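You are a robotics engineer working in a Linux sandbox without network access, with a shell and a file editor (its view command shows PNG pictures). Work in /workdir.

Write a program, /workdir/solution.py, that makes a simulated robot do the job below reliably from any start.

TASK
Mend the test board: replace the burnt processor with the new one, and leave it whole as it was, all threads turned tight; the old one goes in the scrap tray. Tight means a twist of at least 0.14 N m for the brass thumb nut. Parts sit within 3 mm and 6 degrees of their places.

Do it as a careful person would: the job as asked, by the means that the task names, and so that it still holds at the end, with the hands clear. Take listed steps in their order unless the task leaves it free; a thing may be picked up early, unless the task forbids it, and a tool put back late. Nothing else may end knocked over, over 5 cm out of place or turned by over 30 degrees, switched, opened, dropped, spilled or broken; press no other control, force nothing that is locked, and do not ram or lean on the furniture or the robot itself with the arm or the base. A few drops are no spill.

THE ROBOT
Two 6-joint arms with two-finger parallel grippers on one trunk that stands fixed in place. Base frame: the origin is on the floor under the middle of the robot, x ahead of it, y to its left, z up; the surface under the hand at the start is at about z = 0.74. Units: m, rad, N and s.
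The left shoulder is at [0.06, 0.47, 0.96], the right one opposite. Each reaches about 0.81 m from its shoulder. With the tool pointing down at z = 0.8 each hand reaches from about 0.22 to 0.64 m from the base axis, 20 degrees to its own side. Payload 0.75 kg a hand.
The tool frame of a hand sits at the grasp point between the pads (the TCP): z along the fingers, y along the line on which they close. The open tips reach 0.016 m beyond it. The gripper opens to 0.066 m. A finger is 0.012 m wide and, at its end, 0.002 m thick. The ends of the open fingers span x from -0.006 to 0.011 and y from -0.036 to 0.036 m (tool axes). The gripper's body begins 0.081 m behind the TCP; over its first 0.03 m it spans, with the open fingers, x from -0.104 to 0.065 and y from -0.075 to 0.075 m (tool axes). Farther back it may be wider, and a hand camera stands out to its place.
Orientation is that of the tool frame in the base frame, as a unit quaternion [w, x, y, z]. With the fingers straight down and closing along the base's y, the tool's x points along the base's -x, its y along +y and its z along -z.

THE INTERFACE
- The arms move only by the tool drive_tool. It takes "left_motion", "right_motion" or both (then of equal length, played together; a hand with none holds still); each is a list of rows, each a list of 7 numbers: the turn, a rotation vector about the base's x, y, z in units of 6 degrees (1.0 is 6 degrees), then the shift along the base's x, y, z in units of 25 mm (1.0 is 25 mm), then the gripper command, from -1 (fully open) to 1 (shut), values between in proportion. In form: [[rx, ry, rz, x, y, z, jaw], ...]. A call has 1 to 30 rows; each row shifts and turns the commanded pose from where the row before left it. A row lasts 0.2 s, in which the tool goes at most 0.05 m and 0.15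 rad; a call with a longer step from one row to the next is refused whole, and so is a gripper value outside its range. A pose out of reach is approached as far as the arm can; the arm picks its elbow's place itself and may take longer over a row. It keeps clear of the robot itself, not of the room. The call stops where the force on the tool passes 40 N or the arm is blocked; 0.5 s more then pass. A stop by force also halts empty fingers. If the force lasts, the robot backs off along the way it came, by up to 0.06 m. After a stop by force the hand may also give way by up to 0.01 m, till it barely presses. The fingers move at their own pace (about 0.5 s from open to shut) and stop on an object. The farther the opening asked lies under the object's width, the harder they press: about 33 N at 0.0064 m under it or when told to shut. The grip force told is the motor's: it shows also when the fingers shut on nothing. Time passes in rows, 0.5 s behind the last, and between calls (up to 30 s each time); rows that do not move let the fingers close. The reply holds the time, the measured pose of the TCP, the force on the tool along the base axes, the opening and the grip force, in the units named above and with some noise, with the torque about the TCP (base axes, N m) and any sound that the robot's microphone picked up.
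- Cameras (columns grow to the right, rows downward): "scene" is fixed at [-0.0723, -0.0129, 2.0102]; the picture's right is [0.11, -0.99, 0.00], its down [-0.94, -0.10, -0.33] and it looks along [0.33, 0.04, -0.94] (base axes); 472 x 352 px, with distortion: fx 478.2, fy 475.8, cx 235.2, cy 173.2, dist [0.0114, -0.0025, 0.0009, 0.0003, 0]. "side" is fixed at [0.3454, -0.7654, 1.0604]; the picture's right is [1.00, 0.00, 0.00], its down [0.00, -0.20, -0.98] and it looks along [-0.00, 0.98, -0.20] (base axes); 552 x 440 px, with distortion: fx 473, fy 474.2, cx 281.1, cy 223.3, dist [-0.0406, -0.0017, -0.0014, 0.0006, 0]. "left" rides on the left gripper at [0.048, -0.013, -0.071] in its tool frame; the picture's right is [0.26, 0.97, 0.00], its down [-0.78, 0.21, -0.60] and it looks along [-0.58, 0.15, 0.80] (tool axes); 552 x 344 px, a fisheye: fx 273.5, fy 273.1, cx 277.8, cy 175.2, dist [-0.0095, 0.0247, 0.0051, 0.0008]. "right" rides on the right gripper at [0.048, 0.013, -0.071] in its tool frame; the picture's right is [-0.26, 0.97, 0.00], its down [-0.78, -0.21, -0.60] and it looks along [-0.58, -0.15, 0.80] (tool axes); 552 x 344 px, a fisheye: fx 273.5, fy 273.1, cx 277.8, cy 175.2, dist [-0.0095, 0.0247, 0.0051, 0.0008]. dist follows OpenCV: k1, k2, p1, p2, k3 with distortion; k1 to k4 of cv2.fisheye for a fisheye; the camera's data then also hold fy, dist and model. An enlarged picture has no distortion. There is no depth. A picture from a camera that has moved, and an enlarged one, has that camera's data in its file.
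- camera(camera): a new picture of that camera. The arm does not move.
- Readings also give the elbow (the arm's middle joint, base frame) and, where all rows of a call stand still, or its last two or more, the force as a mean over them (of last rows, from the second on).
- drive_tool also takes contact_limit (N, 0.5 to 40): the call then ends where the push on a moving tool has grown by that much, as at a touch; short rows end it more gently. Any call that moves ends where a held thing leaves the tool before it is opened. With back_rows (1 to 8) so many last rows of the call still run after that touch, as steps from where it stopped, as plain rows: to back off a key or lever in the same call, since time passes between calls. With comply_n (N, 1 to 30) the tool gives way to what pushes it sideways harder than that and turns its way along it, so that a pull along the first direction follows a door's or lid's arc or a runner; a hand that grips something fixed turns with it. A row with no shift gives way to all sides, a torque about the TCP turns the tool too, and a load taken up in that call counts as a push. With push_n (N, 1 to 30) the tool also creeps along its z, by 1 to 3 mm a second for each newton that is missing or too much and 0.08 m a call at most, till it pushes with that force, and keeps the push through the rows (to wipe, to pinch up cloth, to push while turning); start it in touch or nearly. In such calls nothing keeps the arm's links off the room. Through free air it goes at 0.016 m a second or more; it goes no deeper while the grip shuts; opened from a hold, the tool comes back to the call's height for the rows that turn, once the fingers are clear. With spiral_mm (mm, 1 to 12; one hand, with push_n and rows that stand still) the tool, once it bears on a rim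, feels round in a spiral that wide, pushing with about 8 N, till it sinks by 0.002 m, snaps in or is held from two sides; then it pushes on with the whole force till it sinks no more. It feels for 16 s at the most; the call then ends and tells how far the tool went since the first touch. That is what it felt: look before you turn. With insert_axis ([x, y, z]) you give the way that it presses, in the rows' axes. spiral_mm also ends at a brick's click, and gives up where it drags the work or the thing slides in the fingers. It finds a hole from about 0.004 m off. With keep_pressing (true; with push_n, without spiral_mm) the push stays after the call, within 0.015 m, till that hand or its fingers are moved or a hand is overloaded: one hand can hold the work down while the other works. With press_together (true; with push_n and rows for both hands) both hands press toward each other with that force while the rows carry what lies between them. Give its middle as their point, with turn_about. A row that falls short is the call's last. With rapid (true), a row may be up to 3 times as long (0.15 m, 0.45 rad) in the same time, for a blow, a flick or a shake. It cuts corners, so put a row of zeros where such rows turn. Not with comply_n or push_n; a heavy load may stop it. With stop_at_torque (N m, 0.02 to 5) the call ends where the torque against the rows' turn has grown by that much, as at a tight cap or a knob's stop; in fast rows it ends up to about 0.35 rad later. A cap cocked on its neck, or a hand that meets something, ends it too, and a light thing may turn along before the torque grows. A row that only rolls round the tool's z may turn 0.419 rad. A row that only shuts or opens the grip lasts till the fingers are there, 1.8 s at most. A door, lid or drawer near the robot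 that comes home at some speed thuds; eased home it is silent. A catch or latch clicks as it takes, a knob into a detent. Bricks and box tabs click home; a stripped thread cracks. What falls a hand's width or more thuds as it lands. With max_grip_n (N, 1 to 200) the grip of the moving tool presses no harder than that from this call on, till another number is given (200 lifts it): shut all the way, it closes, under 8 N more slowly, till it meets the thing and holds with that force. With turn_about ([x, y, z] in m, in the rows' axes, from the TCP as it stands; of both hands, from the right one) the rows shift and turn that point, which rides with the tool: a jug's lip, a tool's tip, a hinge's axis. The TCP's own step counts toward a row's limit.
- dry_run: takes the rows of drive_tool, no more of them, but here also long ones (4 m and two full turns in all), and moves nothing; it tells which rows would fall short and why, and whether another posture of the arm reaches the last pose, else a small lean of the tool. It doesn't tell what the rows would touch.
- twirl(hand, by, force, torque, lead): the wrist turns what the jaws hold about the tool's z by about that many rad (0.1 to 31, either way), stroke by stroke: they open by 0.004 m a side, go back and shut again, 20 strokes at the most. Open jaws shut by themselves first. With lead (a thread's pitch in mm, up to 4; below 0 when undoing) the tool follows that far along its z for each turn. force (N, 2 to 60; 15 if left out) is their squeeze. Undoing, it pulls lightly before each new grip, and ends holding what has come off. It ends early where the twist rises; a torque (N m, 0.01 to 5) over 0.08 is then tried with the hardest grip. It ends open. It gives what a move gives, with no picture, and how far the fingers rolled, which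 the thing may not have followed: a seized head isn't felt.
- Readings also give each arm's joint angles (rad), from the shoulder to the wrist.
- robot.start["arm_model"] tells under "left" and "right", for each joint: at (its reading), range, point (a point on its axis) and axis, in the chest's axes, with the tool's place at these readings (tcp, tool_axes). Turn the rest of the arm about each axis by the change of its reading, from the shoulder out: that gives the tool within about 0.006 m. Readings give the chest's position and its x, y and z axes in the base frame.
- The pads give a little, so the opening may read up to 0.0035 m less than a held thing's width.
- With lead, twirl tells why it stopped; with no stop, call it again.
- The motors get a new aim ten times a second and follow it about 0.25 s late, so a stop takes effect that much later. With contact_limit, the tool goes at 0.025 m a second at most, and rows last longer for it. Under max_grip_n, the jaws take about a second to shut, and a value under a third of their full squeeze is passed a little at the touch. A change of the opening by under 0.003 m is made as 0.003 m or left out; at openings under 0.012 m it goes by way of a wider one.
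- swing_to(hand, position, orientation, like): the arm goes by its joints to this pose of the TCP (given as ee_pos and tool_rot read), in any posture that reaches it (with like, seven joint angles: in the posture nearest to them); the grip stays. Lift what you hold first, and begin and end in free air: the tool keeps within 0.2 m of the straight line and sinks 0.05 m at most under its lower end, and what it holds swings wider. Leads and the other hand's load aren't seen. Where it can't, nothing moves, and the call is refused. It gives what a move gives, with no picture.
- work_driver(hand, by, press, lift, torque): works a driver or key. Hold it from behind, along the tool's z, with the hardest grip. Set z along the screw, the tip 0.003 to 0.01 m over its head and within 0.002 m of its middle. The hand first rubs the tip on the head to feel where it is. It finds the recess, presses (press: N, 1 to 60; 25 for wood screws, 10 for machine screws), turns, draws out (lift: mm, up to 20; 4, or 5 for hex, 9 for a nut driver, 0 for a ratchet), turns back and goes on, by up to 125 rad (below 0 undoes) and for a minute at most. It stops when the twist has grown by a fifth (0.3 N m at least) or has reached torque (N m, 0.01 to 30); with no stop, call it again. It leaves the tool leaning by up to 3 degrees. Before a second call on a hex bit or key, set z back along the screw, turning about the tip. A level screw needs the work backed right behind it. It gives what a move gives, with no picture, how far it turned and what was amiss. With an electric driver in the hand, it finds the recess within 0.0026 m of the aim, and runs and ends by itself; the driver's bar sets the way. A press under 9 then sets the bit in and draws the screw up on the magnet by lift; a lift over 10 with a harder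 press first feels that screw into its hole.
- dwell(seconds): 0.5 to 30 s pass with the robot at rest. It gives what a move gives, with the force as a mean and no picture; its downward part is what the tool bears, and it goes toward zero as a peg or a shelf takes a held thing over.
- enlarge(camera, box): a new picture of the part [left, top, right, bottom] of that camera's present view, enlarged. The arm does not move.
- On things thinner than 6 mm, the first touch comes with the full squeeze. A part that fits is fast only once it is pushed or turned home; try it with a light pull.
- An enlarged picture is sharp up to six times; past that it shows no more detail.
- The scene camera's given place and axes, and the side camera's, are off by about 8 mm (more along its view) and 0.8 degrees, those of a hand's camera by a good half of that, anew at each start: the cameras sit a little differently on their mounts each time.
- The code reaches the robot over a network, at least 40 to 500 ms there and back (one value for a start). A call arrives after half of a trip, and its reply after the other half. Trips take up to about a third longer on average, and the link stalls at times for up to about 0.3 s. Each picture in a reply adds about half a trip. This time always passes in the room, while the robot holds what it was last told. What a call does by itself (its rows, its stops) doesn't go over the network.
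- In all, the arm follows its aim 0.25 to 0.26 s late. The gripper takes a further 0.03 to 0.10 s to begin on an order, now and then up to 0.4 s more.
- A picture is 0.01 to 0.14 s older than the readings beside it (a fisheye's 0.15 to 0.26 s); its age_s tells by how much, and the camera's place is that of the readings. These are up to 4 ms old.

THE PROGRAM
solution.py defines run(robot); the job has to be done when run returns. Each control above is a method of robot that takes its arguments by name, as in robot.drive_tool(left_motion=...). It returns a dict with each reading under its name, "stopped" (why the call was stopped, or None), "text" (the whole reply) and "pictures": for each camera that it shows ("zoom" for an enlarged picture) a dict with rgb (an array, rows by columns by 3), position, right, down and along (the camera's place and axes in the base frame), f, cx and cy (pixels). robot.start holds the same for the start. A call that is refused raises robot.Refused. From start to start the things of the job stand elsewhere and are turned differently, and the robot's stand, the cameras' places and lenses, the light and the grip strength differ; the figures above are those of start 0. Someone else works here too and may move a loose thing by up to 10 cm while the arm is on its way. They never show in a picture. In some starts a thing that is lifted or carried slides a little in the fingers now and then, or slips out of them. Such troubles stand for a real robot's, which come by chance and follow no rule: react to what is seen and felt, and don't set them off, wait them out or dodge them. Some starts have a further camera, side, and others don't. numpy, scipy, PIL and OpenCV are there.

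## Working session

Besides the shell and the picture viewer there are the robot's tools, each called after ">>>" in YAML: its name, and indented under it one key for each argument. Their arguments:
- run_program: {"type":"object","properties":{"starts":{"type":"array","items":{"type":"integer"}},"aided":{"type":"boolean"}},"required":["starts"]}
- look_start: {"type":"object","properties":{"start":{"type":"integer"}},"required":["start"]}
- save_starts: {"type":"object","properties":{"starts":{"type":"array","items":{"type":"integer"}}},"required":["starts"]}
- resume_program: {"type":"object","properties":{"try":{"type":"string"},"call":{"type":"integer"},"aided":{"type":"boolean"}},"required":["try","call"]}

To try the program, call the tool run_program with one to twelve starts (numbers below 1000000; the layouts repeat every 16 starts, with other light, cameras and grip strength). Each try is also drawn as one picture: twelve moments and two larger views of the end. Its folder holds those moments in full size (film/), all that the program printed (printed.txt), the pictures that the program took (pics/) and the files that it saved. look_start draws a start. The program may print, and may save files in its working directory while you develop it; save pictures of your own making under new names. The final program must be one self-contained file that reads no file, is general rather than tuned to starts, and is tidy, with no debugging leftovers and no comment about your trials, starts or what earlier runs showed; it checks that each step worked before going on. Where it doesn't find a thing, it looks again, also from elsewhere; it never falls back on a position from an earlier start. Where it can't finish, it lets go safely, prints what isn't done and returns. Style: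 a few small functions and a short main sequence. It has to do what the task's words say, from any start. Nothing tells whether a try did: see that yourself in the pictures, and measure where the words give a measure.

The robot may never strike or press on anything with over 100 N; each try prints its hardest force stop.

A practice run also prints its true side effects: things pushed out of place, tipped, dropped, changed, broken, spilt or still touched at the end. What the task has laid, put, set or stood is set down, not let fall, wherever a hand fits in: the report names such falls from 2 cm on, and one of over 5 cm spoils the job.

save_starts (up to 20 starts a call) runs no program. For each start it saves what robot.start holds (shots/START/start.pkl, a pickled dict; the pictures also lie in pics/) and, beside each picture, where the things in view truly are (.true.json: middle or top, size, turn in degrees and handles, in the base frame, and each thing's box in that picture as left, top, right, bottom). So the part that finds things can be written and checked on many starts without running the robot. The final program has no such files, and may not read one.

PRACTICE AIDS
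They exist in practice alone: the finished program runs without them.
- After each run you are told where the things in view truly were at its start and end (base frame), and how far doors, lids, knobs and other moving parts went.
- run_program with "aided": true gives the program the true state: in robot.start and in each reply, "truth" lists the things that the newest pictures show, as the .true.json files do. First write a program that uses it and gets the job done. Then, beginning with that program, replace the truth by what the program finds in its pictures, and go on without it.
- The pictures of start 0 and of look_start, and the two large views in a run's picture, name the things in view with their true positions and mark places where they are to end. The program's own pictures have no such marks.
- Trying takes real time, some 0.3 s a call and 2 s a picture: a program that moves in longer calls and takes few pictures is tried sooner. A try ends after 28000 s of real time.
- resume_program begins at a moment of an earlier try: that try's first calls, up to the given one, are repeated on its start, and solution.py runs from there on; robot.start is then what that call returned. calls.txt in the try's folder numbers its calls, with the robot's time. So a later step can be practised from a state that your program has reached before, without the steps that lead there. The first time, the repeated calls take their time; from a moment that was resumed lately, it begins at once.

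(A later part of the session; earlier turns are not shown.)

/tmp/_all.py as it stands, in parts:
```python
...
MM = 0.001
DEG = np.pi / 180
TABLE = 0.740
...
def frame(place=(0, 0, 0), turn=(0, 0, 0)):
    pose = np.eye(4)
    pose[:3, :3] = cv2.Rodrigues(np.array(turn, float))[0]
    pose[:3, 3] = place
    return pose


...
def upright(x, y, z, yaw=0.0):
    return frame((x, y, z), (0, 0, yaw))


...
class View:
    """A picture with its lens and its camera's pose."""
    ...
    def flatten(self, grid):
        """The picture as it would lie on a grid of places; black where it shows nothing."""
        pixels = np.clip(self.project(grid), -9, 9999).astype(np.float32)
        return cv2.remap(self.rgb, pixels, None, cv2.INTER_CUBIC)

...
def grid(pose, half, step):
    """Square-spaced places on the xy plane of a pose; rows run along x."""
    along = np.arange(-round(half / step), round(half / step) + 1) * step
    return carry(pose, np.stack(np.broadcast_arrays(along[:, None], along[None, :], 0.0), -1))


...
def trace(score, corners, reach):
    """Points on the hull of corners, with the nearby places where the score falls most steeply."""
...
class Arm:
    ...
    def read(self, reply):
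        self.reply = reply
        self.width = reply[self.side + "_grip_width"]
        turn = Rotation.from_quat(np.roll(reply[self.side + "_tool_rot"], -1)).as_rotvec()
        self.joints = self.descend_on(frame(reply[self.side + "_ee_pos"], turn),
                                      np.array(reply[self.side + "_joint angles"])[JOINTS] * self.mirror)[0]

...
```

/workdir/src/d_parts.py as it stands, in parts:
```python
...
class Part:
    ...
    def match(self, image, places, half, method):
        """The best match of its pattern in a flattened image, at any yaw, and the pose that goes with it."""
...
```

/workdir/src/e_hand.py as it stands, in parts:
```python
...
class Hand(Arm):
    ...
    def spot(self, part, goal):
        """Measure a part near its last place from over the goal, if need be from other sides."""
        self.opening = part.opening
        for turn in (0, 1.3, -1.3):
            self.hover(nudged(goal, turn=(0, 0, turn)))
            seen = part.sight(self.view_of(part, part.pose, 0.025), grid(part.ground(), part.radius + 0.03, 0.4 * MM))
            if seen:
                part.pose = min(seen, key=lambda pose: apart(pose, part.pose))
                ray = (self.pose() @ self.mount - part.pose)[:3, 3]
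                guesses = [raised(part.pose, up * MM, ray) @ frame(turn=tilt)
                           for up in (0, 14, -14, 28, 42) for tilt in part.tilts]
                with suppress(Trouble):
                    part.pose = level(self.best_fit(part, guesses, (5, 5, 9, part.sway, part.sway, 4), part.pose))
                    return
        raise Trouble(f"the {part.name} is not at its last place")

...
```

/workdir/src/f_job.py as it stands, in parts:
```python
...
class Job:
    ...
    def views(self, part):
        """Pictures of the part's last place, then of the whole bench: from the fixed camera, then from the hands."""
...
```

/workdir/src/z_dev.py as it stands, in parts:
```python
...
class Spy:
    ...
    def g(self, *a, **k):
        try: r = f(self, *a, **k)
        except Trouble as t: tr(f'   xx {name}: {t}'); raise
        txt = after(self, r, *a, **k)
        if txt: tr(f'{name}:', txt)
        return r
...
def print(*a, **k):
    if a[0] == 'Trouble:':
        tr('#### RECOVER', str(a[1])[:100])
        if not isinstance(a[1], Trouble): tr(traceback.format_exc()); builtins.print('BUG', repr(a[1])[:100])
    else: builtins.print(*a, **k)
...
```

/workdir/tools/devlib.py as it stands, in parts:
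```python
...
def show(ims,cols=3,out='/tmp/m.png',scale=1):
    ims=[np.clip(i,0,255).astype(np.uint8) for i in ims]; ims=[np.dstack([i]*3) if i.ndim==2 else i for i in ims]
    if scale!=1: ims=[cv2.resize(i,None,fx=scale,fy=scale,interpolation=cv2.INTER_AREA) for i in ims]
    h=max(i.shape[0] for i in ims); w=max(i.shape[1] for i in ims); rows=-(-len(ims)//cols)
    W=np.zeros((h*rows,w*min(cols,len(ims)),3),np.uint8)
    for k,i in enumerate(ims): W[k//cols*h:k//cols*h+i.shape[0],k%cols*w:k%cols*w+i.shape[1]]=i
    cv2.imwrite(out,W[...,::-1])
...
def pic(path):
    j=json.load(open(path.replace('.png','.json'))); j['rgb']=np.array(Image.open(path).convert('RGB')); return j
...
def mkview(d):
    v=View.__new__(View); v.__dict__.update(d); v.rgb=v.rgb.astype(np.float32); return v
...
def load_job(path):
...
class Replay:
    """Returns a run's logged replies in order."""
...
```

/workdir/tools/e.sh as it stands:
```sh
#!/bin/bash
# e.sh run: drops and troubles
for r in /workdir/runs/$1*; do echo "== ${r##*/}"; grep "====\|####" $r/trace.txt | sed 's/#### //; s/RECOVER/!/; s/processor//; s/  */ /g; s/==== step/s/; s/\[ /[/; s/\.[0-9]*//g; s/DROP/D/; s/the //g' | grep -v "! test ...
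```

```bash
cd /workdir && tools/e.sh 052 110 | grep -v END | sed 's/ is not at its last place/ NALP/; s/finned //g'
```

```text
== 052_start64

s3 322 D from [-73 1 41] y-0 t0 w0 T:(-113,4,0 y1 t15) T:(-112,2,11 y1 t15)
s3 367 ! fingers missed block
s4 428 D from [-87 3 41 ] y0 t12 w0 T:(-95,0,0 y0 t28) T:(-92,-3,15 y0 t28)
s5 569 D from [-97 0 33] y-0 t0 w0 T:(-131,-2,0 y1 t0) T:(-131,-3,6 y1 t0)
s5 599 ! something is in way at block
s6 651 D from [-33 2 42] y0 t0 w0 T:(-19,2,23 y-2 t9) T:(-20,0,32 y-2 t9)
s6 728 ! clamp bar does not sit in its place
s7 848 D from [-121 2 27] y-0 t0 w0 T:(-121,2,0 y1 t5) T:(-120,-2,8 y1 t5)
s7 893 ! fingers missed block
s8 943 D from [-115 -0 37 ] y0 t5 w0 T:(-115,-2,0 y0 t5) T:(-115,-7,8 y0 t5)
s81033 ! clamp bar does not sit in its place++
s91301 D from [-87 2 33] y-0 t0 w0 T:(-111,1,0 y0 t16) T:(-110,1,11 y0 t16)
s91340 ! something is in way at block
s101406 D from [-0 1 49] y-0 t0 w0 T:(0,0,23 y0 t0) T:(0,0,29 y0 t0)
== 052_start65

s3 340 D from [-120 1 24] y-0 t0 w0 T:(-121,1,0 y1 t5) T:(-121,-2,8 y0 t5)
s3 385 ! fingers missed block
s4 435 D from [-76 1 35] y0 t0 w0 T:(-75,1,20 y0 t0) T:(-75,-3,26 y0 t0)
s4 510 ! clamp bar does not sit in its place++++++++
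== 052_start66

s3 336 D from [-60 0 43] y0 t0 w0 T:(-70,2,20 y11 t0) T:(-70,0,26 y11 t0)
s4 426 D from [-160 40 20] y-0 t0 w0 T:(-160,41,0 y0 t0) T:(-159,39,6 y1 t0)
s5 543 D from [-60 0 43] y0 t0 w0 T:(-68,5,20 y8 t0) T:(-69,5,26 y8 t0)
s6 646 D from [-111 3 33] y-0 t0 w0 T:(-113,2,0 y2 t15) T:(-112,2,11 y2 t15)
s6 707 ! fingers missed block
s7 836 D from [-121 1 27] y0 t0 w0 T:(-122,3,0 y0 t5) T:(-122,3,8 y0 t5)
s7 874 ! something is in way at block
s8 916 D from [-121 1 7] y0 t4 w0 T:(-122,2,0 y0 t5) T:(-122,3,8 y1 t5)
s91037 D from [-108 -0 34] y-0 t0 w0 T:(-142,1,0 y-1 t0) T:(-142,1,6 y-1 t0)
s101086 D from [-120 2 26] y0 t0 w0 T:(-122,2,0 y1 t5) T:(-121,0,8 y0 t5)
== 052_start70

s0 30 ! left camera does not see board+
s3 430 D from [-13 -1 49] y-0 t0 w0 T:(-9,-2,23 y1 t8) T:(-10,-2,32 y1 t8)
s4 530 D from [-66 -2 40] y0 t0 w0 T:(-66,-2,20 y0 t0) T:(-67,-2,26 y0 t0)
s4 551 ! block is not as it should be+
s5 692 D from [-0 -0 23] y0 t0 w57 T:(0,0,23 y0 t0) T:(0,0,29 y0 t0)
s5 696 ! stopped in row 7 (right hand): held thing left tool; commanded pose is now measured 
s5 717 ! block is not as it should be
s6 777 ! something is in way at block
s6 798 ! block is not as it should be
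s6 856 D from [-122 3 25] y-0 t1 w0 T:(-122,3,0 y0 t4) T:(-122,3,8 y0 t4)
s6 895 ! fingers missed block
s6 967 ! clamp bar does not sit in its place
s71078 D from [-121 -0 24 ] y-0 t0 w0 T:(-122,0,0 y-1 t5) T:(-121,3,8 y0 t5)
s81174 D from [-156 43 22] y-0 t1 w0 T:(-156,44,0 y0 t0) T:(-156,46,6 y0 t0)
s91297 D from [-14 -3 49] y-0 t0 w22 T:(-17,-1,24 y0 t8) T:(-19,-1,33 y0 t8)
s101396 ! stopped in row 5 (right hand): held thing left tool; commanded pose is now measured 
s101439 D from [-163 33 26] y-0 t1 w0 T:(-162,33,0 y1 t0) T:(-162,33,6 y0 t0)
== 052_start74

s3 349 D from [-34 1 41] y0 t0 w0 T:(-49,4,19 y0 t14) T:(-48,5,31 y0 t14)
s3 396 ! fingers missed block
s4 492 D from [-120 1 26] y0 t0 w0 T:(-122,-2,0 y0 t5) T:(-122,0,8 y0 t5)
s4 577 ! clamp bar does not sit in its place
s5 687 D from [0 -2 23] y0 t0 w57 T:(0,-1,26 y0 t0) T:(0,-1,32 y0 t0)
s6 744 ! stopped in row 1 (left hand): held thing left tool; commanded pose is now measured o
s6 796 D from [-135 17 25] y-0 t0 w0 T:(-134,19,0 y-2 t0) T:(-135,14,6 y-2 t0)
s6 872 ! clamp bar does not sit in its place+++++++
== 052_start77

s3 353 D from [-1 1 52] y0 t0 w0 T:(0,0,23 y0 t0) T:(1,0,29 y0 t0)
s4 447 D from [-4 192 27] y-0 t0 w0 T:(-6,193,0 y-1 t0) T:(-6,192,6 y-1 t0)
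s5 562 ! stopped in row 1 (left hand): held thing left tool; commanded pose is now measured o
s6 656 D from [-67 91 35] y-0 t0 w0 T:(-70,100,0 y-5 t29) T:(-70,97,0 y-4 t20)
s6 761 ! clamp bar does not sit in its place+
s7 961 D from [-0 -1 40] y0 t0 w0 T:(0,0,23 y0 t0) T:(-39,124,0 y9 t7)
s81061 D from [-29 124 26] y-0 t0 w0 T:(-35,127,13 y-9 t7) T:(-40,124,0 y9 t7)
s81158 ! clamp bar does not sit in its place+
s91340 D from [-121 0 28 ] y0 t0 w0 T:(-124,0,0 y9 t4) T:(-39,124,0 y9 t7)
s91387 ! something is in way at block
s101411 ! left hand is held back
s101430 ! block is not as it should be
s101453 ! left hand is held back
s101472 ! block is not as it should be
s101495 ! left hand is held back++
s101559 ! block is not as it should be
s101582 ! left hand is held back
s101601 ! block is not as it should be
```

```bash
cd /workdir && for r in 65 74 64; do echo == $r; grep "fit: clamp\|RECOVER\|DROP" runs/052_start$r/trace.txt | cut -c1-150 | awk '$1>430' | head -22; done; cat tools/fits.py
```

```text
== 65
 435 #### DROP from [-76.3   1.3  35.7] y0.2 t0.3 w0  T:(-75,1,20 y0 t0)  T:(-75,-3,26 y0 t0)
 436 #### RECOVER test drop
 474 fit: clamp bar [-76.8   2.4  39.4] y0.4 t0.6 d[-0.  -0.1 -0.4] m0.51 T:(-76,-2,41 y1 t0)
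 510 fit: clamp bar [ 0.6 -3.2 39.8] y0.0 t0.5 d[ 0.6 -3.2 10.8] m0.70 T:(0,-4,44 y0 t0)
 510 #### RECOVER the clamp bar does not sit in its place
 557 fit: clamp bar [-0.8  1.4 54. ] y-0.4 t0.7 d[ 0.8  0.4 -0.2] m0.49 T:(-1,-4,54 y0 t1)
 590 fit: clamp bar [ 0.8 -4.  39.3] y-0.0 t0.5 d[ 0.8 -4.  10.3] m0.54 T:(0,-5,44 y0 t0)
 590 #### RECOVER the clamp bar does not sit in its place
 630 fit: clamp bar [-0.2  1.4 55.1] y-0.1 t0.5 d[ 0.5  0.6 -0.2] m0.44 T:(0,-6,55 y0 t0)
 664 fit: clamp bar [ 0.3 -4.4 39.7] y-0.2 t0.5 d[ 0.3 -4.4 10.7] m0.70 T:(0,-6,44 y0 t0)
 664 #### RECOVER the clamp bar does not sit in its place
 704 fit: clamp bar [-0.8  2.  54.8] y0.0 t0.8 d[ 1.1  0.2 -0.1] m0.57 T:(-1,-5,55 y0 t0)
 746 fit: clamp bar [ 0.9 -1.6 41.2] y0.1 t1.6 d[ 0.9 -1.6 12.2] m0.60 T:(0,-7,44 y0 t0)
 746 #### RECOVER the clamp bar does not sit in its place
 789 fit: clamp bar [-0.   1.3 55.1] y-0.0 t0.6 d[ 1.   0.5 -0.3] m0.56 T:(-1,-7,56 y0 t0)
 827 fit: clamp bar [ 0.6 -2.  41.5] y-0.0 t1.2 d[ 0.6 -2.  12.5] m0.64 T:(0,-8,44 y0 t0)
 827 #### RECOVER the clamp bar does not sit in its place
 870 fit: clamp bar [-0.4  1.7 54.6] y-0.1 t0.7 d[ 0.9  0.5 -0.2] m0.59 T:(-1,-7,55 y0 t0)
 904 fit: clamp bar [ 0.  -0.2 40.1] y0.2 t0.6 d[ 0.  -0.2 11.1] m0.58 T:(0,-8,44 y0 t0)
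 904 #### RECOVER the clamp bar does not sit in its place
 947 fit: clamp bar [-0.4  1.5 54.5] y-0.0 t0.6 d[ 0.8  0.3 -0.2] m0.52 T:(-1,-8,55 y0 t0)
 978 fit: clamp bar [ 0.7 -2.1 42.3] y0.2 t1.4 d[ 0.7 -2.1 13.3] m0.60 T:(0,-9,44 y0 t0)
== 74
 485 fit: clamp bar [-160.1   42.5   30.3] y0.7 t0.3 d[ 0.1  1.  -0.2] m0.69 T:(-160,43,30 y1 t0)
 492 #### DROP from [-120.9    1.6   26.2] y0.1 t0.3 w0  T:(-122,-2,0 y0 t5)  T:(-122,0,8 y0 t5)
 493 #### RECOVER test drop
 533 fit: clamp bar [-121.    -0.2   34.1] y0.6 t4.1 d[ 0.5  1.5 -0.1] m0.77 T:(-121,0,33 y1 t4)
 577 fit: clamp bar [-0.3 -0.1 42. ] y0.0 t0.3 d[-0.3 -0.1 13. ] m0.69 T:(-1,2,44 y0 t1)
 577 #### RECOVER the clamp bar does not sit in its place
 614 fit: clamp bar [-0.9  1.6 53.1] y0.0 t0.5 d[ 0.4  0.5 -0.4] m0.71 T:(-2,2,53 y0 t1)
 647 fit: clamp bar [ 1.  -0.5 28.8] y0.0 t0.4 d[ 1.  -0.5 -0.2] m0.71 T:(1,-1,29 y0 t0)
 687 #### DROP from [ 0.3 -2.3 23.6] y0.1 t0.0 w57  T:(0,-1,26 y0 t0)  T:(0,-1,32 y0 t0)
 688 #### RECOVER test drop
 740 fit: clamp bar [-162.2   42.6   30. ] y0.3 t0.4 d[ 0.3 -1.5 -0.2] m0.76 T:(-162,43,29 y0 t1)
 744 #### RECOVER stopped in row 1 (left hand): the held thing left the tool; the commanded pose is now the measured o
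 790 fit: clamp bar [-164.2   47.9   30.3] y-1.2 t0.3 d[ 0.4  1.  -0.1] m0.61 T:(-165,42,30 y-2 t0)
 796 #### DROP from [-135.7   17.3   25.6] y-0.8 t0.6 w0  T:(-134,19,0 y-2 t0)  T:(-135,14,6 y-2 t0)
 797 #### RECOVER test drop
 836 fit: clamp bar [-136.1   19.7   30. ] y-0.7 t0.3 d[-0.1  1.5 -0. ] m0.58 T:(-136,14,29 y-1 t0)
 872 fit: clamp bar [ 0.1 -4.2 40.9] y-0.2 t0.7 d[ 0.1 -4.2 11.9] m0.70 T:(-1,-5,44 y0 t0)
 872 #### RECOVER the clamp bar does not sit in its place
 913 fit: clamp bar [-1.1  1.1 53.2] y-0.2 t0.1 d[ 0.2 -0.  -0.2] m0.60 T:(-1,-5,53 y0 t0)
 952 fit: clamp bar [-0.  -3.1 41.3] y-0.2 t1.0 d[-0.  -3.1 12.3] m0.67 T:(-1,-4,44 y0 t0)
 952 #### RECOVER the clamp bar does not sit in its place
 992 fit: clamp bar [-0.4  2.3 53.7] y-0.1 t0.2 d[ 0.5  1.7 -0.3] m0.66 T:(-1,-4,54 y0 t0)
== 64
 493 fit: clamp bar [-94.6  -0.5  53. ] y-0.7 t26.3 d[-0.4 -0.3 -0.5] m0.53 T:(-96,-4,51 y0 t26)
 531 fit: clamp bar [ 0.7  0.1 27.8] y-0.1 t1.4 d[ 0.7  0.1 -1.2] m0.51 T:(0,0,29 y0 t0)
 569 #### DROP from [-97.4   0.5  33.6] y-0.0 t0.4 w0  T:(-131,-2,0 y1 t0)  T:(-131,-3,6 y1 t0)
 570 #### RECOVER test drop
 599 #### RECOVER something is in the way at the finned block
 643 fit: clamp bar [-132.4   -2.8   30.3] y0.6 t0.6 d[-0.2 -1.5  0.1] m0.71 T:(-131,-3,31 y1 t0)
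 651 #### DROP from [-33.4   2.6  42.2] y0.2 t0.3 w0  T:(-19,2,23 y-2 t9)  T:(-20,0,32 y-2 t9)
 652 #### RECOVER test drop
 697 fit: clamp bar [-26.1   0.8  53.2] y-2.3 t8.9 d[-0.5 -1.1 -0.2] m0.55 T:(-25,1,53 y-2 t9)
 728 fit: clamp bar [ 0.5 -2.  39.9] y0.3 t0.1 d[ 0.5 -2.  10.9] m0.67 T:(0,2,44 y0 t0)
 728 #### RECOVER the clamp bar does not sit in its place
 767 fit: clamp bar [ 0.3  2.3 55. ] y0.2 t0.7 d[ 1.   2.5 -0.2] m0.53 T:(0,2,56 y0 t0)
 807 fit: clamp bar [ 0.2  0.2 28. ] y0.0 t1.1 d[ 0.2  0.2 -1. ] m0.58 T:(0,0,29 y0 t0)
 848 #### DROP from [-121.6    2.6   27.1] y-0.1 t0.4 w0  T:(-121,2,0 y1 t5)  T:(-120,-2,8 y1 t5)
 849 #### RECOVER test drop
 893 #### RECOVER the fingers missed the finned block
 940 fit: clamp bar [-116.5    0.6   43. ] y0.2 t5.0 d[-0.4  1.2  0. ] m0.64 T:(-115,-5,43 y0 t5)
 943 #### DROP from [-115.6   -0.6   37. ] y0.1 t5.0 w0  T:(-115,-2,0 y0 t5)  T:(-115,-7,8 y0 t5)
 944 #### RECOVER test drop
 991 fit: clamp bar [-115.    -0.7   42.9] y-0.0 t5.2 d[ 0.4  1.5 -0.4] m0.54 T:(-115,-7,43 y0 t5)
1033 fit: clamp bar [-0.2 -3.6 39.9] y0.1 t0.5 d[-0.2 -3.6 10.9] m0.69 T:(0,-4,44 y0 t0)
1033 #### RECOVER the clamp bar does not sit in its place
# fits.py run idx... : draw fits
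import sys
exec(open('/workdir/tools/devlib.py').read())
CL={'left nut':Nut,'right nut':Nut,'finned block':Block,'scrap tray':Tray,'clamp bar':Bar}
def draw(e,pose=None,size=400):
    v=mkview(e['view']); im=np.ascontiguousarray(v.rgb.astype(np.uint8)); c=CL.get(e['name'],Chip); c=c.__new__(c); c.pose=e['guess']
    for p,col in ((e['guess'],(0,128,255)),(e['pose'] if pose is None else pose,(255,0,255))):
        for f in c.faces: cv2.polylines(im,[cv2.convexHull((v.project(carry(p,f))*8).astype(np.int32))],True,col,1,cv2.LINE_AA,3)
    for h in e['args'][-1]: cv2.polylines(im,[cv2.convexHull(np.clip(v.project(h),-3000,3000).astype(np.int32))],True,(0,255,0),1)
    im=cv2.resize(im,None,fx=size/max(im.shape),fy=size/max(im.shape),interpolation=cv2.INTER_AREA); cv2.putText(im,f"{e['n']} m{e['match']:.2f}",(3,14),0,.5,(0,255,0)); return im
if __name__=='__main__':
    V=pickle.load(open(glob.glob(f'/workdir/runs/{sys.argv[1]}*/views.pkl')[0],'rb'))
    sel=[V[i] if i<0 else min(V,key=lambda e:abs(e['n']-i)) for i in map(int,sys.argv[2:])]
    show([draw(e) for e in sel],4)
```

```bash
cd /workdir && cat > /tmp/bh.py <<'E'
exec(open('/workdir/tools/devlib.py').read())
import re
D=[]
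for run in sorted(glob.glob('runs/052_start*')+glob.glob('runs/051_start*')+glob.glob('runs/050_start*')):
    V=pickle.load(open(run+'/views.pkl','rb')); T={}
    for l in open(run+'/trace.txt'):
        m=re.match(r' *(\d+) fit: clamp bar.*T:\((-?\d+),(-?\d+),(-?\d+) y(-?\d+) t(\d+)',l)
        if m: T[int(m[1])]=np.array([float(x) for x in m.groups()[1:]])
    for e in V:
        if e['name']=='clamp bar' and e['n'] in T: D.append(dict(e,run=run[5:],T=T[e['n']],held=e['args'][0][1]==8))
pickle.dump(D,open('/tmp/barh.pkl','wb')); print(len(D),sum(d['held'] for d in D))
H=[d for d in D if d['held']]
sel=H[::len(H)//12][:12]
ims=[]
for d in sel:
    v=mkview(d['view']); f=v.flatten(grid(d['guess']@frame((0,0,9*MM)),0.085,0.3*MM))[200:366]; ims.append(f)
show([cv2.resize(mkview(sel[i]['view']).rgb,(284,166)) for i in (0,5)],2,out='/tmp/m2.png')
show(ims,2)
E
python3 /tmp/bh.py
```

```text
182 104
```

View /tmp/m.png

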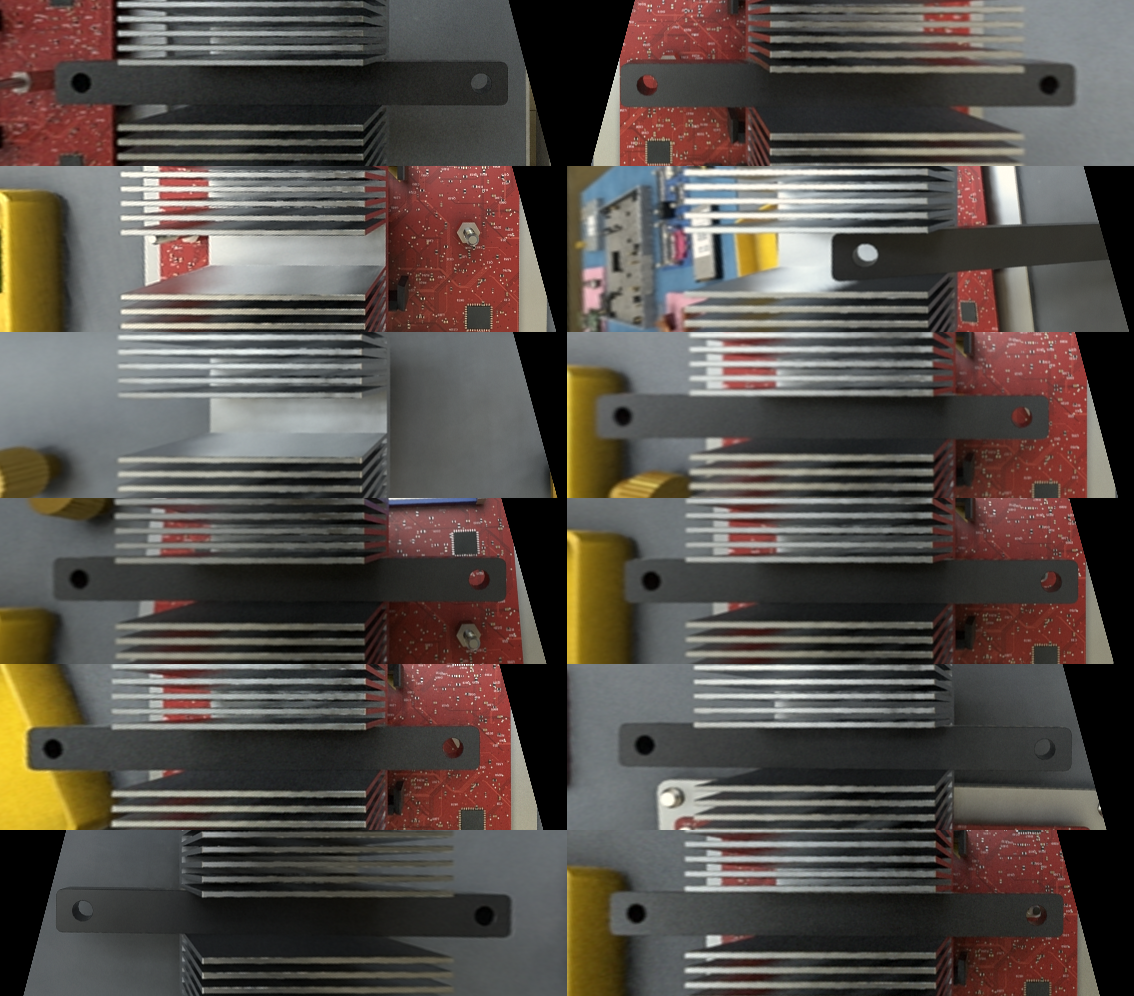

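```bash
cd /workdir && awk '$1>=340 && $1<=392' runs/052_start65/trace.txt | cut -c1-210 | grep -v "set_aside"; echo; awk '$1>=836 && $1<=876' runs/052_start66/trace.txt | cut -c1-210 | grep -v "set_aside"; echo;  awk '$1>=569 && $1<=600' runs/052_start64/trace.txt | cut -c1-210 | grep -v "set_aside"
```

```text
 340 #### DROP from [-120.4    1.6   24.7] y-0.2 t0.6 w0  T:(-121,1,0 y1 t5)  T:(-121,-2,8 y0 t5)
 341 #### RECOVER test drop
 349 find: finned block [-82.4   1.9   0. ] y0.4 t0.0 T:(-121,1,0 y1 t5)
 356 fit: finned block [-81.9   3.2   6.4] y0.7 t7.3 d[ 4.2  0.  -0.8] m0.65 T:(-121,1,0 y1 t5)
 356 fit: finned block [-82.8  -3.5   4. ] y0.1 t13.4 d[ 3.3 -6.6 -3.2] m0.56 T:(-121,1,0 y1 t5)
 356 fit: finned block [-83.4   8.5   4.1] y1.4 t11.4 d[ 2.6  5.4 -3. ] m0.52 T:(-121,1,0 y1 t5)
 356 fit: finned block [-88.5   3.3  12.2] y-0.1 t27.3 d[-2.4  0.2  5. ] m0.36 T:(-121,1,0 y1 t5)
 356 fit: finned block [-80.9   4.8  29.1] y-0.0 t34.8 d[ 5.2  1.6 22. ] m0.40 T:(-121,1,0 y1 t5)
 356 fit: finned block [-92.6   7.8  25.3] y0.5 t10.0 d[-5.6  1.2  4.1] m0.35 T:(-121,1,0 y1 t5)
 356 fit: finned block [-92.3   3.3  24.5] y-1.0 t20.9 d[-5.3 -3.2  3.4] m0.33 T:(-121,1,0 y1 t5)
 356 fit: finned block [-92.    7.6  24.3] y0.3 t23.8 d[-5.   1.1  3.1] m0.27 T:(-121,1,0 y1 t5)
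 356 fit: finned block [-87.9   7.7  24.3] y0.4 t23.6 d[-0.9  1.2  3.1] m0.35 T:(-121,1,0 y1 t5)
 356 fit: finned block [-94.1   6.    6.2] y0.5 t10.0 d[ -7.1  -0.6 -15. ] m0.44 T:(-121,1,0 y1 t5)
 356 fit: finned block [-89.4   0.1  -1. ] y0.6 t5.7 d[-4.3  0.4  5.9] m0.62 T:(-121,1,0 y1 t5)
 356 fit: finned block [-85.8  -1.2  -2.4] y0.1 t21.8 d[-0.8 -1.   4.4] m0.51 T:(-121,1,0 y1 t5)
 356 fit: finned block [-84.   -3.   -1.6] y0.7 t29.4 d[ 1.1 -2.7  5.3] m0.41 T:(-121,1,0 y1 t5)
 356 fit: finned block [-87.4   0.9  -2.8] y0.7 t27.2 d[-2.3  1.2  4. ] m0.36 T:(-121,1,0 y1 t5)
 356 fit: finned block [-90.2   0.3 -13.1] y0.3 t13.2 d[-5.2  0.6 -6.3] m0.36 T:(-121,1,0 y1 t5)
 356 fit: finned block [-93.7   9.1  39.7] y-0.2 t10.9 d[-5.8 -0.7  4.5] m0.34 T:(-121,1,0 y1 t5)
 356 fit: finned block [-89.5   9.5  36.3] y0.1 t23.0 d[-1.6 -0.4  1.1] m0.31 T:(-121,1,0 y1 t5)
 356 fit: finned block [-91.1  11.4  36.1] y0.0 t22.6 d[-3.1  1.5  1. ] m0.29 T:(-121,1,0 y1 t5)
 356 fit: finned block [-87.1   9.9  33.8] y1.4 t22.4 d[ 0.8  0.  -1.3] m0.36 T:(-121,1,0 y1 t5)
 356 fit: finned block [-89.9   6.8  34.1] y1.4 t19.9 d[-1.9 -3.1 -1. ] m0.40 T:(-121,1,0 y1 t5)
 356 fit: finned block [-86.8  12.6  48.4] y-0.4 t5.0 d[ 2.1 -0.6 -0.8] m0.35 T:(-121,1,0 y1 t5)
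 356 fit: finned block [-87.9  14.8  49.8] y2.1 t24.8 d[1.  1.5 0.6] m0.29 T:(-121,1,0 y1 t5)
 356 fit: finned block [-90.5  12.2  49.5] y-0.1 t24.8 d[-1.5 -1.   0.3] m0.29 T:(-121,1,0 y1 t5)
 356 fit: finned block [-91.3  13.7  53.6] y1.6 t26.8 d[-2.3  0.5  4.5] m0.32 T:(-121,1,0 y1 t5)
 356 fit: finned block [-87.7  14.1  50.1] y0.4 t25.6 d[1.3 0.9 1. ] m0.42 T:(-121,1,0 y1 t5)
 362 fit: finned block [-81.6   3.2   6.8] y0.7 t8.6 d[0.3 0.  0.4] m0.65 T:(-121,1,0 y1 t5)
 384 sink: -0.1,0.7,31.9 -1.2,1.5,28.4 -0.7,1.0,27.0 -0.2,0.6,24.0 1.0,-1.5,23.3 -0.8,0.1,19.3 0.2,-0.9,18.7 0.6,-1.1,17.7 -0.7,0.7,15.0 -2.0,1.5,11.6 0.9,-1.2,10.7 0.8,0.0,8.5 0.5,0.3,6.9 0.3,-0.2,6.1 0.4,-0.6
 384 lower: l [-86.2   1.5  37.6] y-89.2 t171.5 F[-4.2  5.4  6.2] w66.0 g0.2 off [ 0.1  0.4 -0.9]
 385    xx close_on: the fingers missed the finned block
 385 #### RECOVER the fingers missed the finned block

 836 #### DROP from [-121.7    1.2   27.1] y0.1 t0.3 w0  T:(-122,3,0 y0 t5)  T:(-122,3,8 y0 t5)
 837 #### RECOVER test drop
 845 find: finned block [-90.3   2.8   0. ] y-0.1 t0.0 T:(-122,3,0 y0 t5)
 852 fit: finned block [-113.7    2.6    3.2] y0.2 t4.7 d[3.1 0.1 3.2] m0.79 T:(-122,3,0 y0 t5)
 852 fit: finned block [-113.7  -14.3    3.1] y0.2 t4.7 d[  3.1 -16.7   3.1] m0.62 T:(-122,3,0 y0 t5)
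 852 fit: finned block [-113.5   15.2    3.6] y0.1 t5.2 d[ 3.3 12.8  3.6] m0.62 T:(-122,3,0 y0 t5)
 852 fit: finned block [-125.5    5.9   38.1] y0.1 t43.1 d[-8.8  3.5 38.1] m0.39 T:(-122,3,0 y0 t5)
 852 fit: finned block [-115.     2.9    3.8] y0.2 t23.3 d[1.7 0.5 3.8] m0.50 T:(-122,3,0 y0 t5)
 852 fit: finned block [-120.9    5.2   12.1] y0.1 t7.5 d[-5.1 -0.3 -1.9] m0.46 T:(-122,3,0 y0 t5)
 852 fit: finned block [-118.3    3.8    9. ] y0.4 t22.0 d[-2.5 -1.7 -5. ] m0.40 T:(-122,3,0 y0 t5)
 852 fit: finned block [-116.5    3.7    7.9] y-0.2 t21.7 d[-0.7 -1.8 -6.1] m0.36 T:(-122,3,0 y0 t5)
 852 fit: finned block [-118.3    6.5   20.3] y0.1 t29.6 d[-2.5  1.   6.3] m0.41 T:(-122,3,0 y0 t5)
 852 fit: finned block [-127.4    4.9    2.1] y0.2 t4.8 d[-11.6  -0.6 -11.9] m0.69 T:(-122,3,0 y0 t5)
 852 fit: finned block [-112.9   -0.8  -11.5] y0.3 t6.3 d[ 4.8 -0.2  2.5] m0.43 T:(-122,3,0 y0 t5)
 852 fit: finned block [-115.7    3.5   -5.2] y-0.4 t26.4 d[2.  4.2 8.8] m0.41 T:(-122,3,0 y0 t5)
 852 fit: finned block [-116.5   -3.5   -6.3] y0.5 t32.0 d[ 1.2 -2.8  7.7] m0.34 T:(-122,3,0 y0 t5)
 852 fit: finned block [-118.9    0.6  -10.7] y0.1 t24.2 d[-1.3  1.2  3.3] m0.34 T:(-122,3,0 y0 t5)
 852 fit: finned block [-111.1    1.6    3.1] y-0.2 t32.7 d[ 6.5  2.3 17.1] m0.38 T:(-122,3,0 y0 t5)
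 852 fit: finned block [-113.4    9.9   28.5] y0.1 t3.9 d[1.5 1.3 0.5] m0.35 T:(-122,3,0 y0 t5)
 852 fit: finned block [-113.1    6.    28.5] y-2.5 t19.1 d[ 1.7 -2.6  0.5] m0.27 T:(-122,3,0 y0 t5)
 852 fit: finned block [-107.    14.2   33. ] y-0.7 t20.8 d[7.8 5.5 5. ] m0.27 T:(-122,3,0 y0 t5)
 852 fit: finned block [-120.3   10.6   44.3] y0.3 t34.7 d[-5.4  2.  16.3] m0.35 T:(-122,3,0 y0 t5)
 852 fit: finned block [-127.1    2.6    2.4] y0.2 t5.2 d[-12.2  -6.  -25.6] m0.69 T:(-122,3,0 y0 t5)
 852 fit: finned block [-116.3   11.5   43.7] y0.0 t5.3 d[-2.5 -0.3  1.7] m0.26 T:(-122,3,0 y0 t5)
 852 fit: finned block [-114.4    9.1   41.5] y1.5 t19.6 d[-0.5 -2.6 -0.5] m0.27 T:(-122,3,0 y0 t5)
 852 fit: finned block [-111.7    9.6   41.9] y-0.1 t26.6 d[ 2.2 -2.1 -0.1] m0.24 T:(-122,3,0 y0 t5)
 852 fit: finned block [-114.8   11.    48.1] y0.4 t25.4 d[-0.9 -0.8  6.1] m0.31 T:(-122,3,0 y0 t5)
 852 fit: finned block [-116.8    9.2   30.1] y-0.4 t19.8 d[ -2.9  -2.5 -11.9] m0.41 T:(-122,3,0 y0 t5)
 858 fit: finned block [-113.9    2.2    3.5] y0.2 t4.6 d[-0.3 -0.4  0.3] m0.75 T:(-122,3,0 y0 t5)
 866 trim: 8 calls, miss [-0.1  0.4 -0.8]
 874 sink: -0.2,0.5,27.1 -1.6,2.4,23.3 0.9,-0.1,21.8 1.2,-0.4,21.2 -0.1,0.4,18.2 -0.2,0.9,17.4 -0.1,0.9,17.4 -0.1,0.8,17.3 F15.5
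 874    xx lower: something is in the way at the finned block
 874 #### RECOVER something is in the way at the finned block

 569 #### DROP from [-97.4   0.5  33.6] y-0.0 t0.4 w0  T:(-131,-2,0 y1 t0)  T:(-131,-3,6 y1 t0)
 570 #### RECOVER test drop
 578 find: finned block [-94.7  -0.7   0. ] y1.6 t0.0 T:(-131,-2,0 y1 t0)
 585 fit: finned block [-123.8   -1.7   -0.2] y0.8 t0.1 d[ 0.1 -0.2 -0.2] m0.80 T:(-131,-2,0 y1 t0)
 585 fit: finned block [-124.    -1.8   -0.1] y0.7 t1.3 d[-0.1 -0.3 -0.1] m0.78 T:(-131,-2,0 y1 t0)
 585 fit: finned block [-124.     9.4   -0.3] y0.9 t0.3 d[-0.1 11.  -0.3] m0.62 T:(-131,-2,0 y1 t0)
 585 fit: finned block [-130.     1.9   26.8] y0.7 t38.0 d[-6.1  3.5 26.8] m0.40 T:(-131,-2,0 y1 t0)
 585 fit: finned block [-131.7   -4.4  -16.8] y1.1 t11.5 d[ -7.8  -2.9 -16.8] m0.34 T:(-131,-2,0 y1 t0)
 585 fit: finned block [-117.8    4.3   18.5] y-0.2 t11.0 d[5.1 2.4 4.5] m0.54 T:(-131,-2,0 y1 t0)
 585 fit: finned block [-124.6    4.9    9.6] y0.4 t27.3 d[-1.8  3.  -4.4] m0.38 T:(-131,-2,0 y1 t0)
 585 fit: finned block [-120.1   -0.1   11.1] y0.7 t25.9 d[ 2.7 -2.1 -2.9] m0.31 T:(-131,-2,0 y1 t0)
 585 fit: finned block [-124.4   -1.4   18.6] y-1.3 t27.2 d[-1.6 -3.3  4.6] m0.29 T:(-131,-2,0 y1 t0)
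 585 fit: finned block [-112.8    4.6   40.3] y1.2 t34.5 d[10.1  2.6 26.3] m0.32 T:(-131,-2,0 y1 t0)
 585 fit: finned block [-128.5    1.6  -18.2] y-2.2 t13.9 d[-3.6  6.6 -4.2] m0.46 T:(-131,-2,0 y1 t0)
 585 fit: finned block [-132.8   -4.1  -13.9] y0.8 t28.1 d[-7.8  0.9  0.1] m0.32 T:(-131,-2,0 y1 t0)
 585 fit: finned block [-135.9   -4.4   -9.9] y-0.3 t30.7 d[-10.9   0.6   4.1] m0.27 T:(-131,-2,0 y1 t0)
 585 fit: finned block [-120.1  -10.3  -20.2] y-0.5 t13.6 d[ 4.9 -5.3 -6.2] m0.32 T:(-131,-2,0 y1 t0)
 585 fit: finned block [-123.8    0.3  -11.4] y-3.3 t26.5 d[1.1 5.3 2.6] m0.24 T:(-131,-2,0 y1 t0)
 585 fit: finned block [-118.8    7.8   30.9] y0.4 t5.2 d[3.  2.4 2.9] m0.35 T:(-131,-2,0 y1 t0)
 585 fit: finned block [-118.1   -3.9   30.4] y1.2 t11.6 d[ 3.7 -9.3  2.4] m0.30 T:(-131,-2,0 y1 t0)
 585 fit: finned block [-119.7    3.9   29.3] y-0.8 t25.8 d[ 2.1 -1.6  1.3] m0.23 T:(-131,-2,0 y1 t0)
 585 fit: finned block [-125.     6.    36.4] y0.7 t30.2 d[-3.2  0.6  8.4] m0.31 T:(-131,-2,0 y1 t0)
 585 fit: finned block [-124.     5.2   29.2] y0.6 t19.1 d[-2.2 -0.3  1.2] m0.41 T:(-131,-2,0 y1 t0)
 585 fit: finned block [-119.9    6.1   43.9] y1.8 t3.8 d[ 0.9 -2.8  1.9] m0.25 T:(-131,-2,0 y1 t0)
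 585 fit: finned block [-122.1   12.1   41.6] y-0.5 t27.5 d[-1.3  3.2 -0.4] m0.25 T:(-131,-2,0 y1 t0)
 585 fit: finned block [-118.1    9.3   42.9] y0.1 t21.6 d[2.7 0.4 0.9] m0.21 T:(-131,-2,0 y1 t0)
 585 fit: finned block [-122.5    9.2   44.7] y0.7 t26.5 d[-1.7  0.3  2.7] m0.29 T:(-131,-2,0 y1 t0)
 585 fit: finned block [-121.2    9.3   45.8] y0.9 t20.9 d[-0.5  0.4  3.8] m0.24 T:(-131,-2,0 y1 t0)
 591 fit: finned block [-124.1   -2.2    0.5] y0.8 t0.7 d[-0.3 -0.4  0.7] m0.77 T:(-131,-2,0 y1 t0)
 599 sink: 0.2,0.4,21.0 -0.1,1.1,17.7 -0.1,1.1,17.6 0.0,0.9,17.6 0.1,0.9,17.6 F14.3
 599    xx lower: something is in the way at the finned block
 599 #### RECOVER something is in the way at the finned block
```

```bash
cd /workdir && cat > /tmp/blk.py <<'E'
exec(open('/workdir/tools/devlib.py').read())
import re
D=[]
for run in sorted(glob.glob('runs/052_start*')+glob.glob('runs/051_start*')):
    name=run[5:]; job=load_job(f'{run}/s1.pkl'); r=Replay(name,0); V=pickle.load(open(run+'/views.pkl','rb')); byn={}
    for e in V:
        if e['name']=='finned block': byn.setdefault(e['n'],[]).append(e)
    last=None
    for l in open(run+'/trace.txt'):
        m=re.match(r' *(\d+) (find|fit): finned block.*T:\((-?\d+),(-?\d+),(-?\d+) y(-?\d+) t(\d+)',l)
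        if not m: continue
        n=int(m[1]); T=np.array([float(x) for x in m.groups()[2:]])
        if m[2]=='find':
            if r.by[n][2].get('camera')!='scene': continue
            v=View(pic(r.files[n]),job.bench.gain); v.pose=job.bench.shift@v.pose
            D.append(dict(run=name,n=n,kind='scene',T=T,view={**v.__dict__,'rgb':v.rgb.clip(0,255).astype(np.uint8)}))
        elif n!=last and byn[n][0]['args'][0][2]==9:
            D.append(dict(run=name,n=n,kind='hand',T=T,view=byn[n][0]['view'],guess=byn[n][0]['guess'],hidden=byn[n][0]['args'][-1]))
        last=n
pickle.dump(D,open('/tmp/blocks.pkl','wb')); print(Counter(d['kind'] for d in D))
ims=[]
for run,n in (('052_start64',578),('052_start64',585),('052_start66',845),('052_start66',852),('052_start65',349),('052_start65',356)):
    d=[d for d in D if d['run']==run and d['n']==n][0]; T=d['T']
    ims.append(mkview(d['view']).flatten(grid(upright(T[0]*MM+.015,T[1]*MM,TABLE+.034+T[2]*MM),.065,.4*MM))[::-1,::-1])
show(ims[::2]+ims[1::2],3)
E
python3 /tmp/blk.py
```

```text
Counter({'hand': 204, 'scene': 202})
```

View /tmp/m.png

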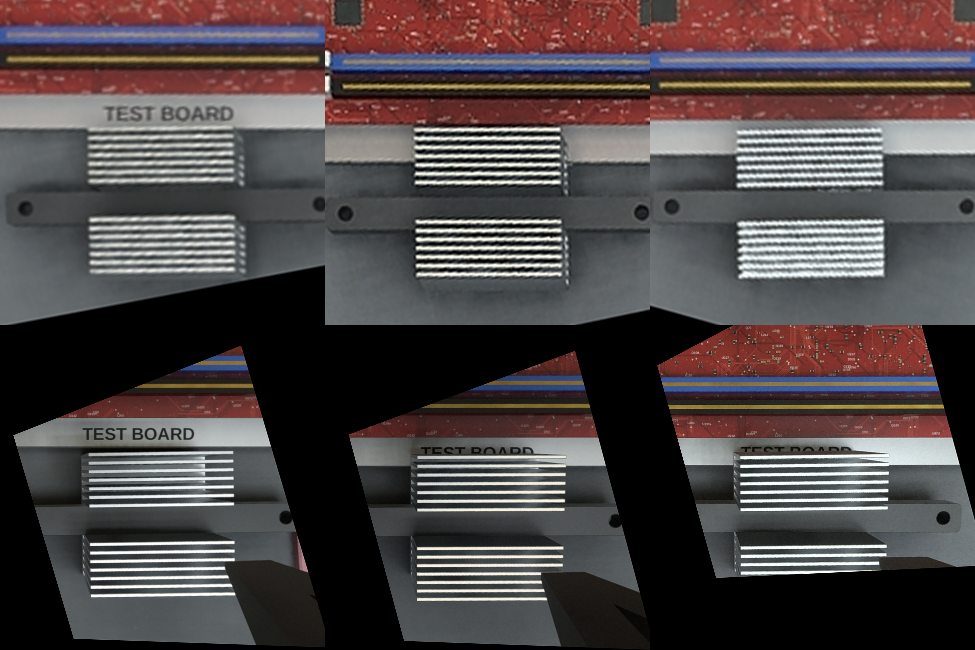

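```bash
cd /workdir && cat > /tmp/st.py <<'E'
exec(open('/workdir/tools/devlib.py').read())
import re
good=[];bad=[]
for run in sorted(glob.glob('runs/05[012]_start*')):
    by={}
    for l in open(run+'/trace.txt'):
        m=re.match(r' *(\d+) fit: finned block \[ *(\S+) +(\S+) +(\S+) *\] y(\S+) t(\S+).* m(\S+) T:\((-?\d+),(-?\d+),(-?\d+) y(-?\d+) t(\d+)',l)
        if m:
            v=[float(x) for x in m.groups()]; by.setdefault(v[0],[]).append(v)
    for n,L in by.items():
        v=max(L,key=lambda v:v[6]); s=17*np.sin(v[5]*DEG)
        (good if np.hypot(v[1]-v[7],v[2]-v[8])<3+s and abs(v[5]-v[11])<5 else bad).append((v[6],run[5:],int(n),v[11]))
print(len(good),np.percentile([g[0] for g in good],[0,1,2,5,10,25,50]))
print(sorted(good)[:14]); print(len(bad),sorted(bad)[::-1][:40])
E
python3 /tmp/st.py | sed 's/_start/_/g; s/\.0)/)/g'
```

```text
871 [0.45 0.7  0.78 0.81 0.83 0.87 0.92]
[(0.45, '052_77', 1601, 4), (0.48, '052_77', 1559, 4), (0.49, '052_77', 1430, 4), (0.5, '052_77', 1472, 4), (0.51, '052_77', 1514, 4), (0.63, '051_54', 639, 17), (0.63, '052_77', 713, 29), (0.66, '051_54', 645, 17), (0.67, '052_77', 681, 29), (0.71, '052_77', 671, 29), (0.71, '052_77', 716, 29), (0.77, '050_38', 652, 0), (0.77, '051_56', 515, 8), (0.78, '050_38', 571, 2)]
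77 [(0.86, '051_54', 776, 7), (0.83, '052_70', 1125, 1), (0.81, '052_64', 673, 9), (0.81, '051_54', 782, 7), (0.8, '052_64', 585, 0), (0.79, '052_66', 852, 5), (0.77, '052_64', 591, 0), (0.76, '052_77', 1356, 4), (0.76, '052_70', 743, 29), (0.75, '052_77', 1362, 4), (0.75, '052_66', 858, 5), (0.73, '052_70', 733, 29), (0.67, '052_64', 667, 9), (0.66, '052_64', 864, 5), (0.66, '052_64', 338, 15), (0.65, '052_65', 362, 5), (0.65, '052_65', 356, 5), (0.65, '052_64', 870, 5), (0.65, '051_54', 366, 16), (0.63, '052_64', 1317, 16), (0.61, '052_70', 711, 29), (0.6, '052_70', 792, 29), (0.58, '052_74', 370, 14), (0.58, '052_64', 344, 15), (0.58, '051_50', 359, 20), (0.57, '052_74', 364, 14), (0.56, '052_70', 572, 0), (0.55, '052_64', 1323, 16), (0.55, '051_54', 372, 16), (0.53, '052_66', 683, 15), (0.51, '052_66', 673, 15), (0.5, '052_70', 877, 4), (0.5, '052_70', 871, 4), (0.5, '052_70', 545, 0), (0.5, '052_66', 667, 15), (0.49, '052_70', 551, 0), (0.49, '052_66', 661, 15), (0.49, '051_53', 611, 29), (0.49, '051_53', 416, 29), (0.47, '051_53', 617, 29)]
```

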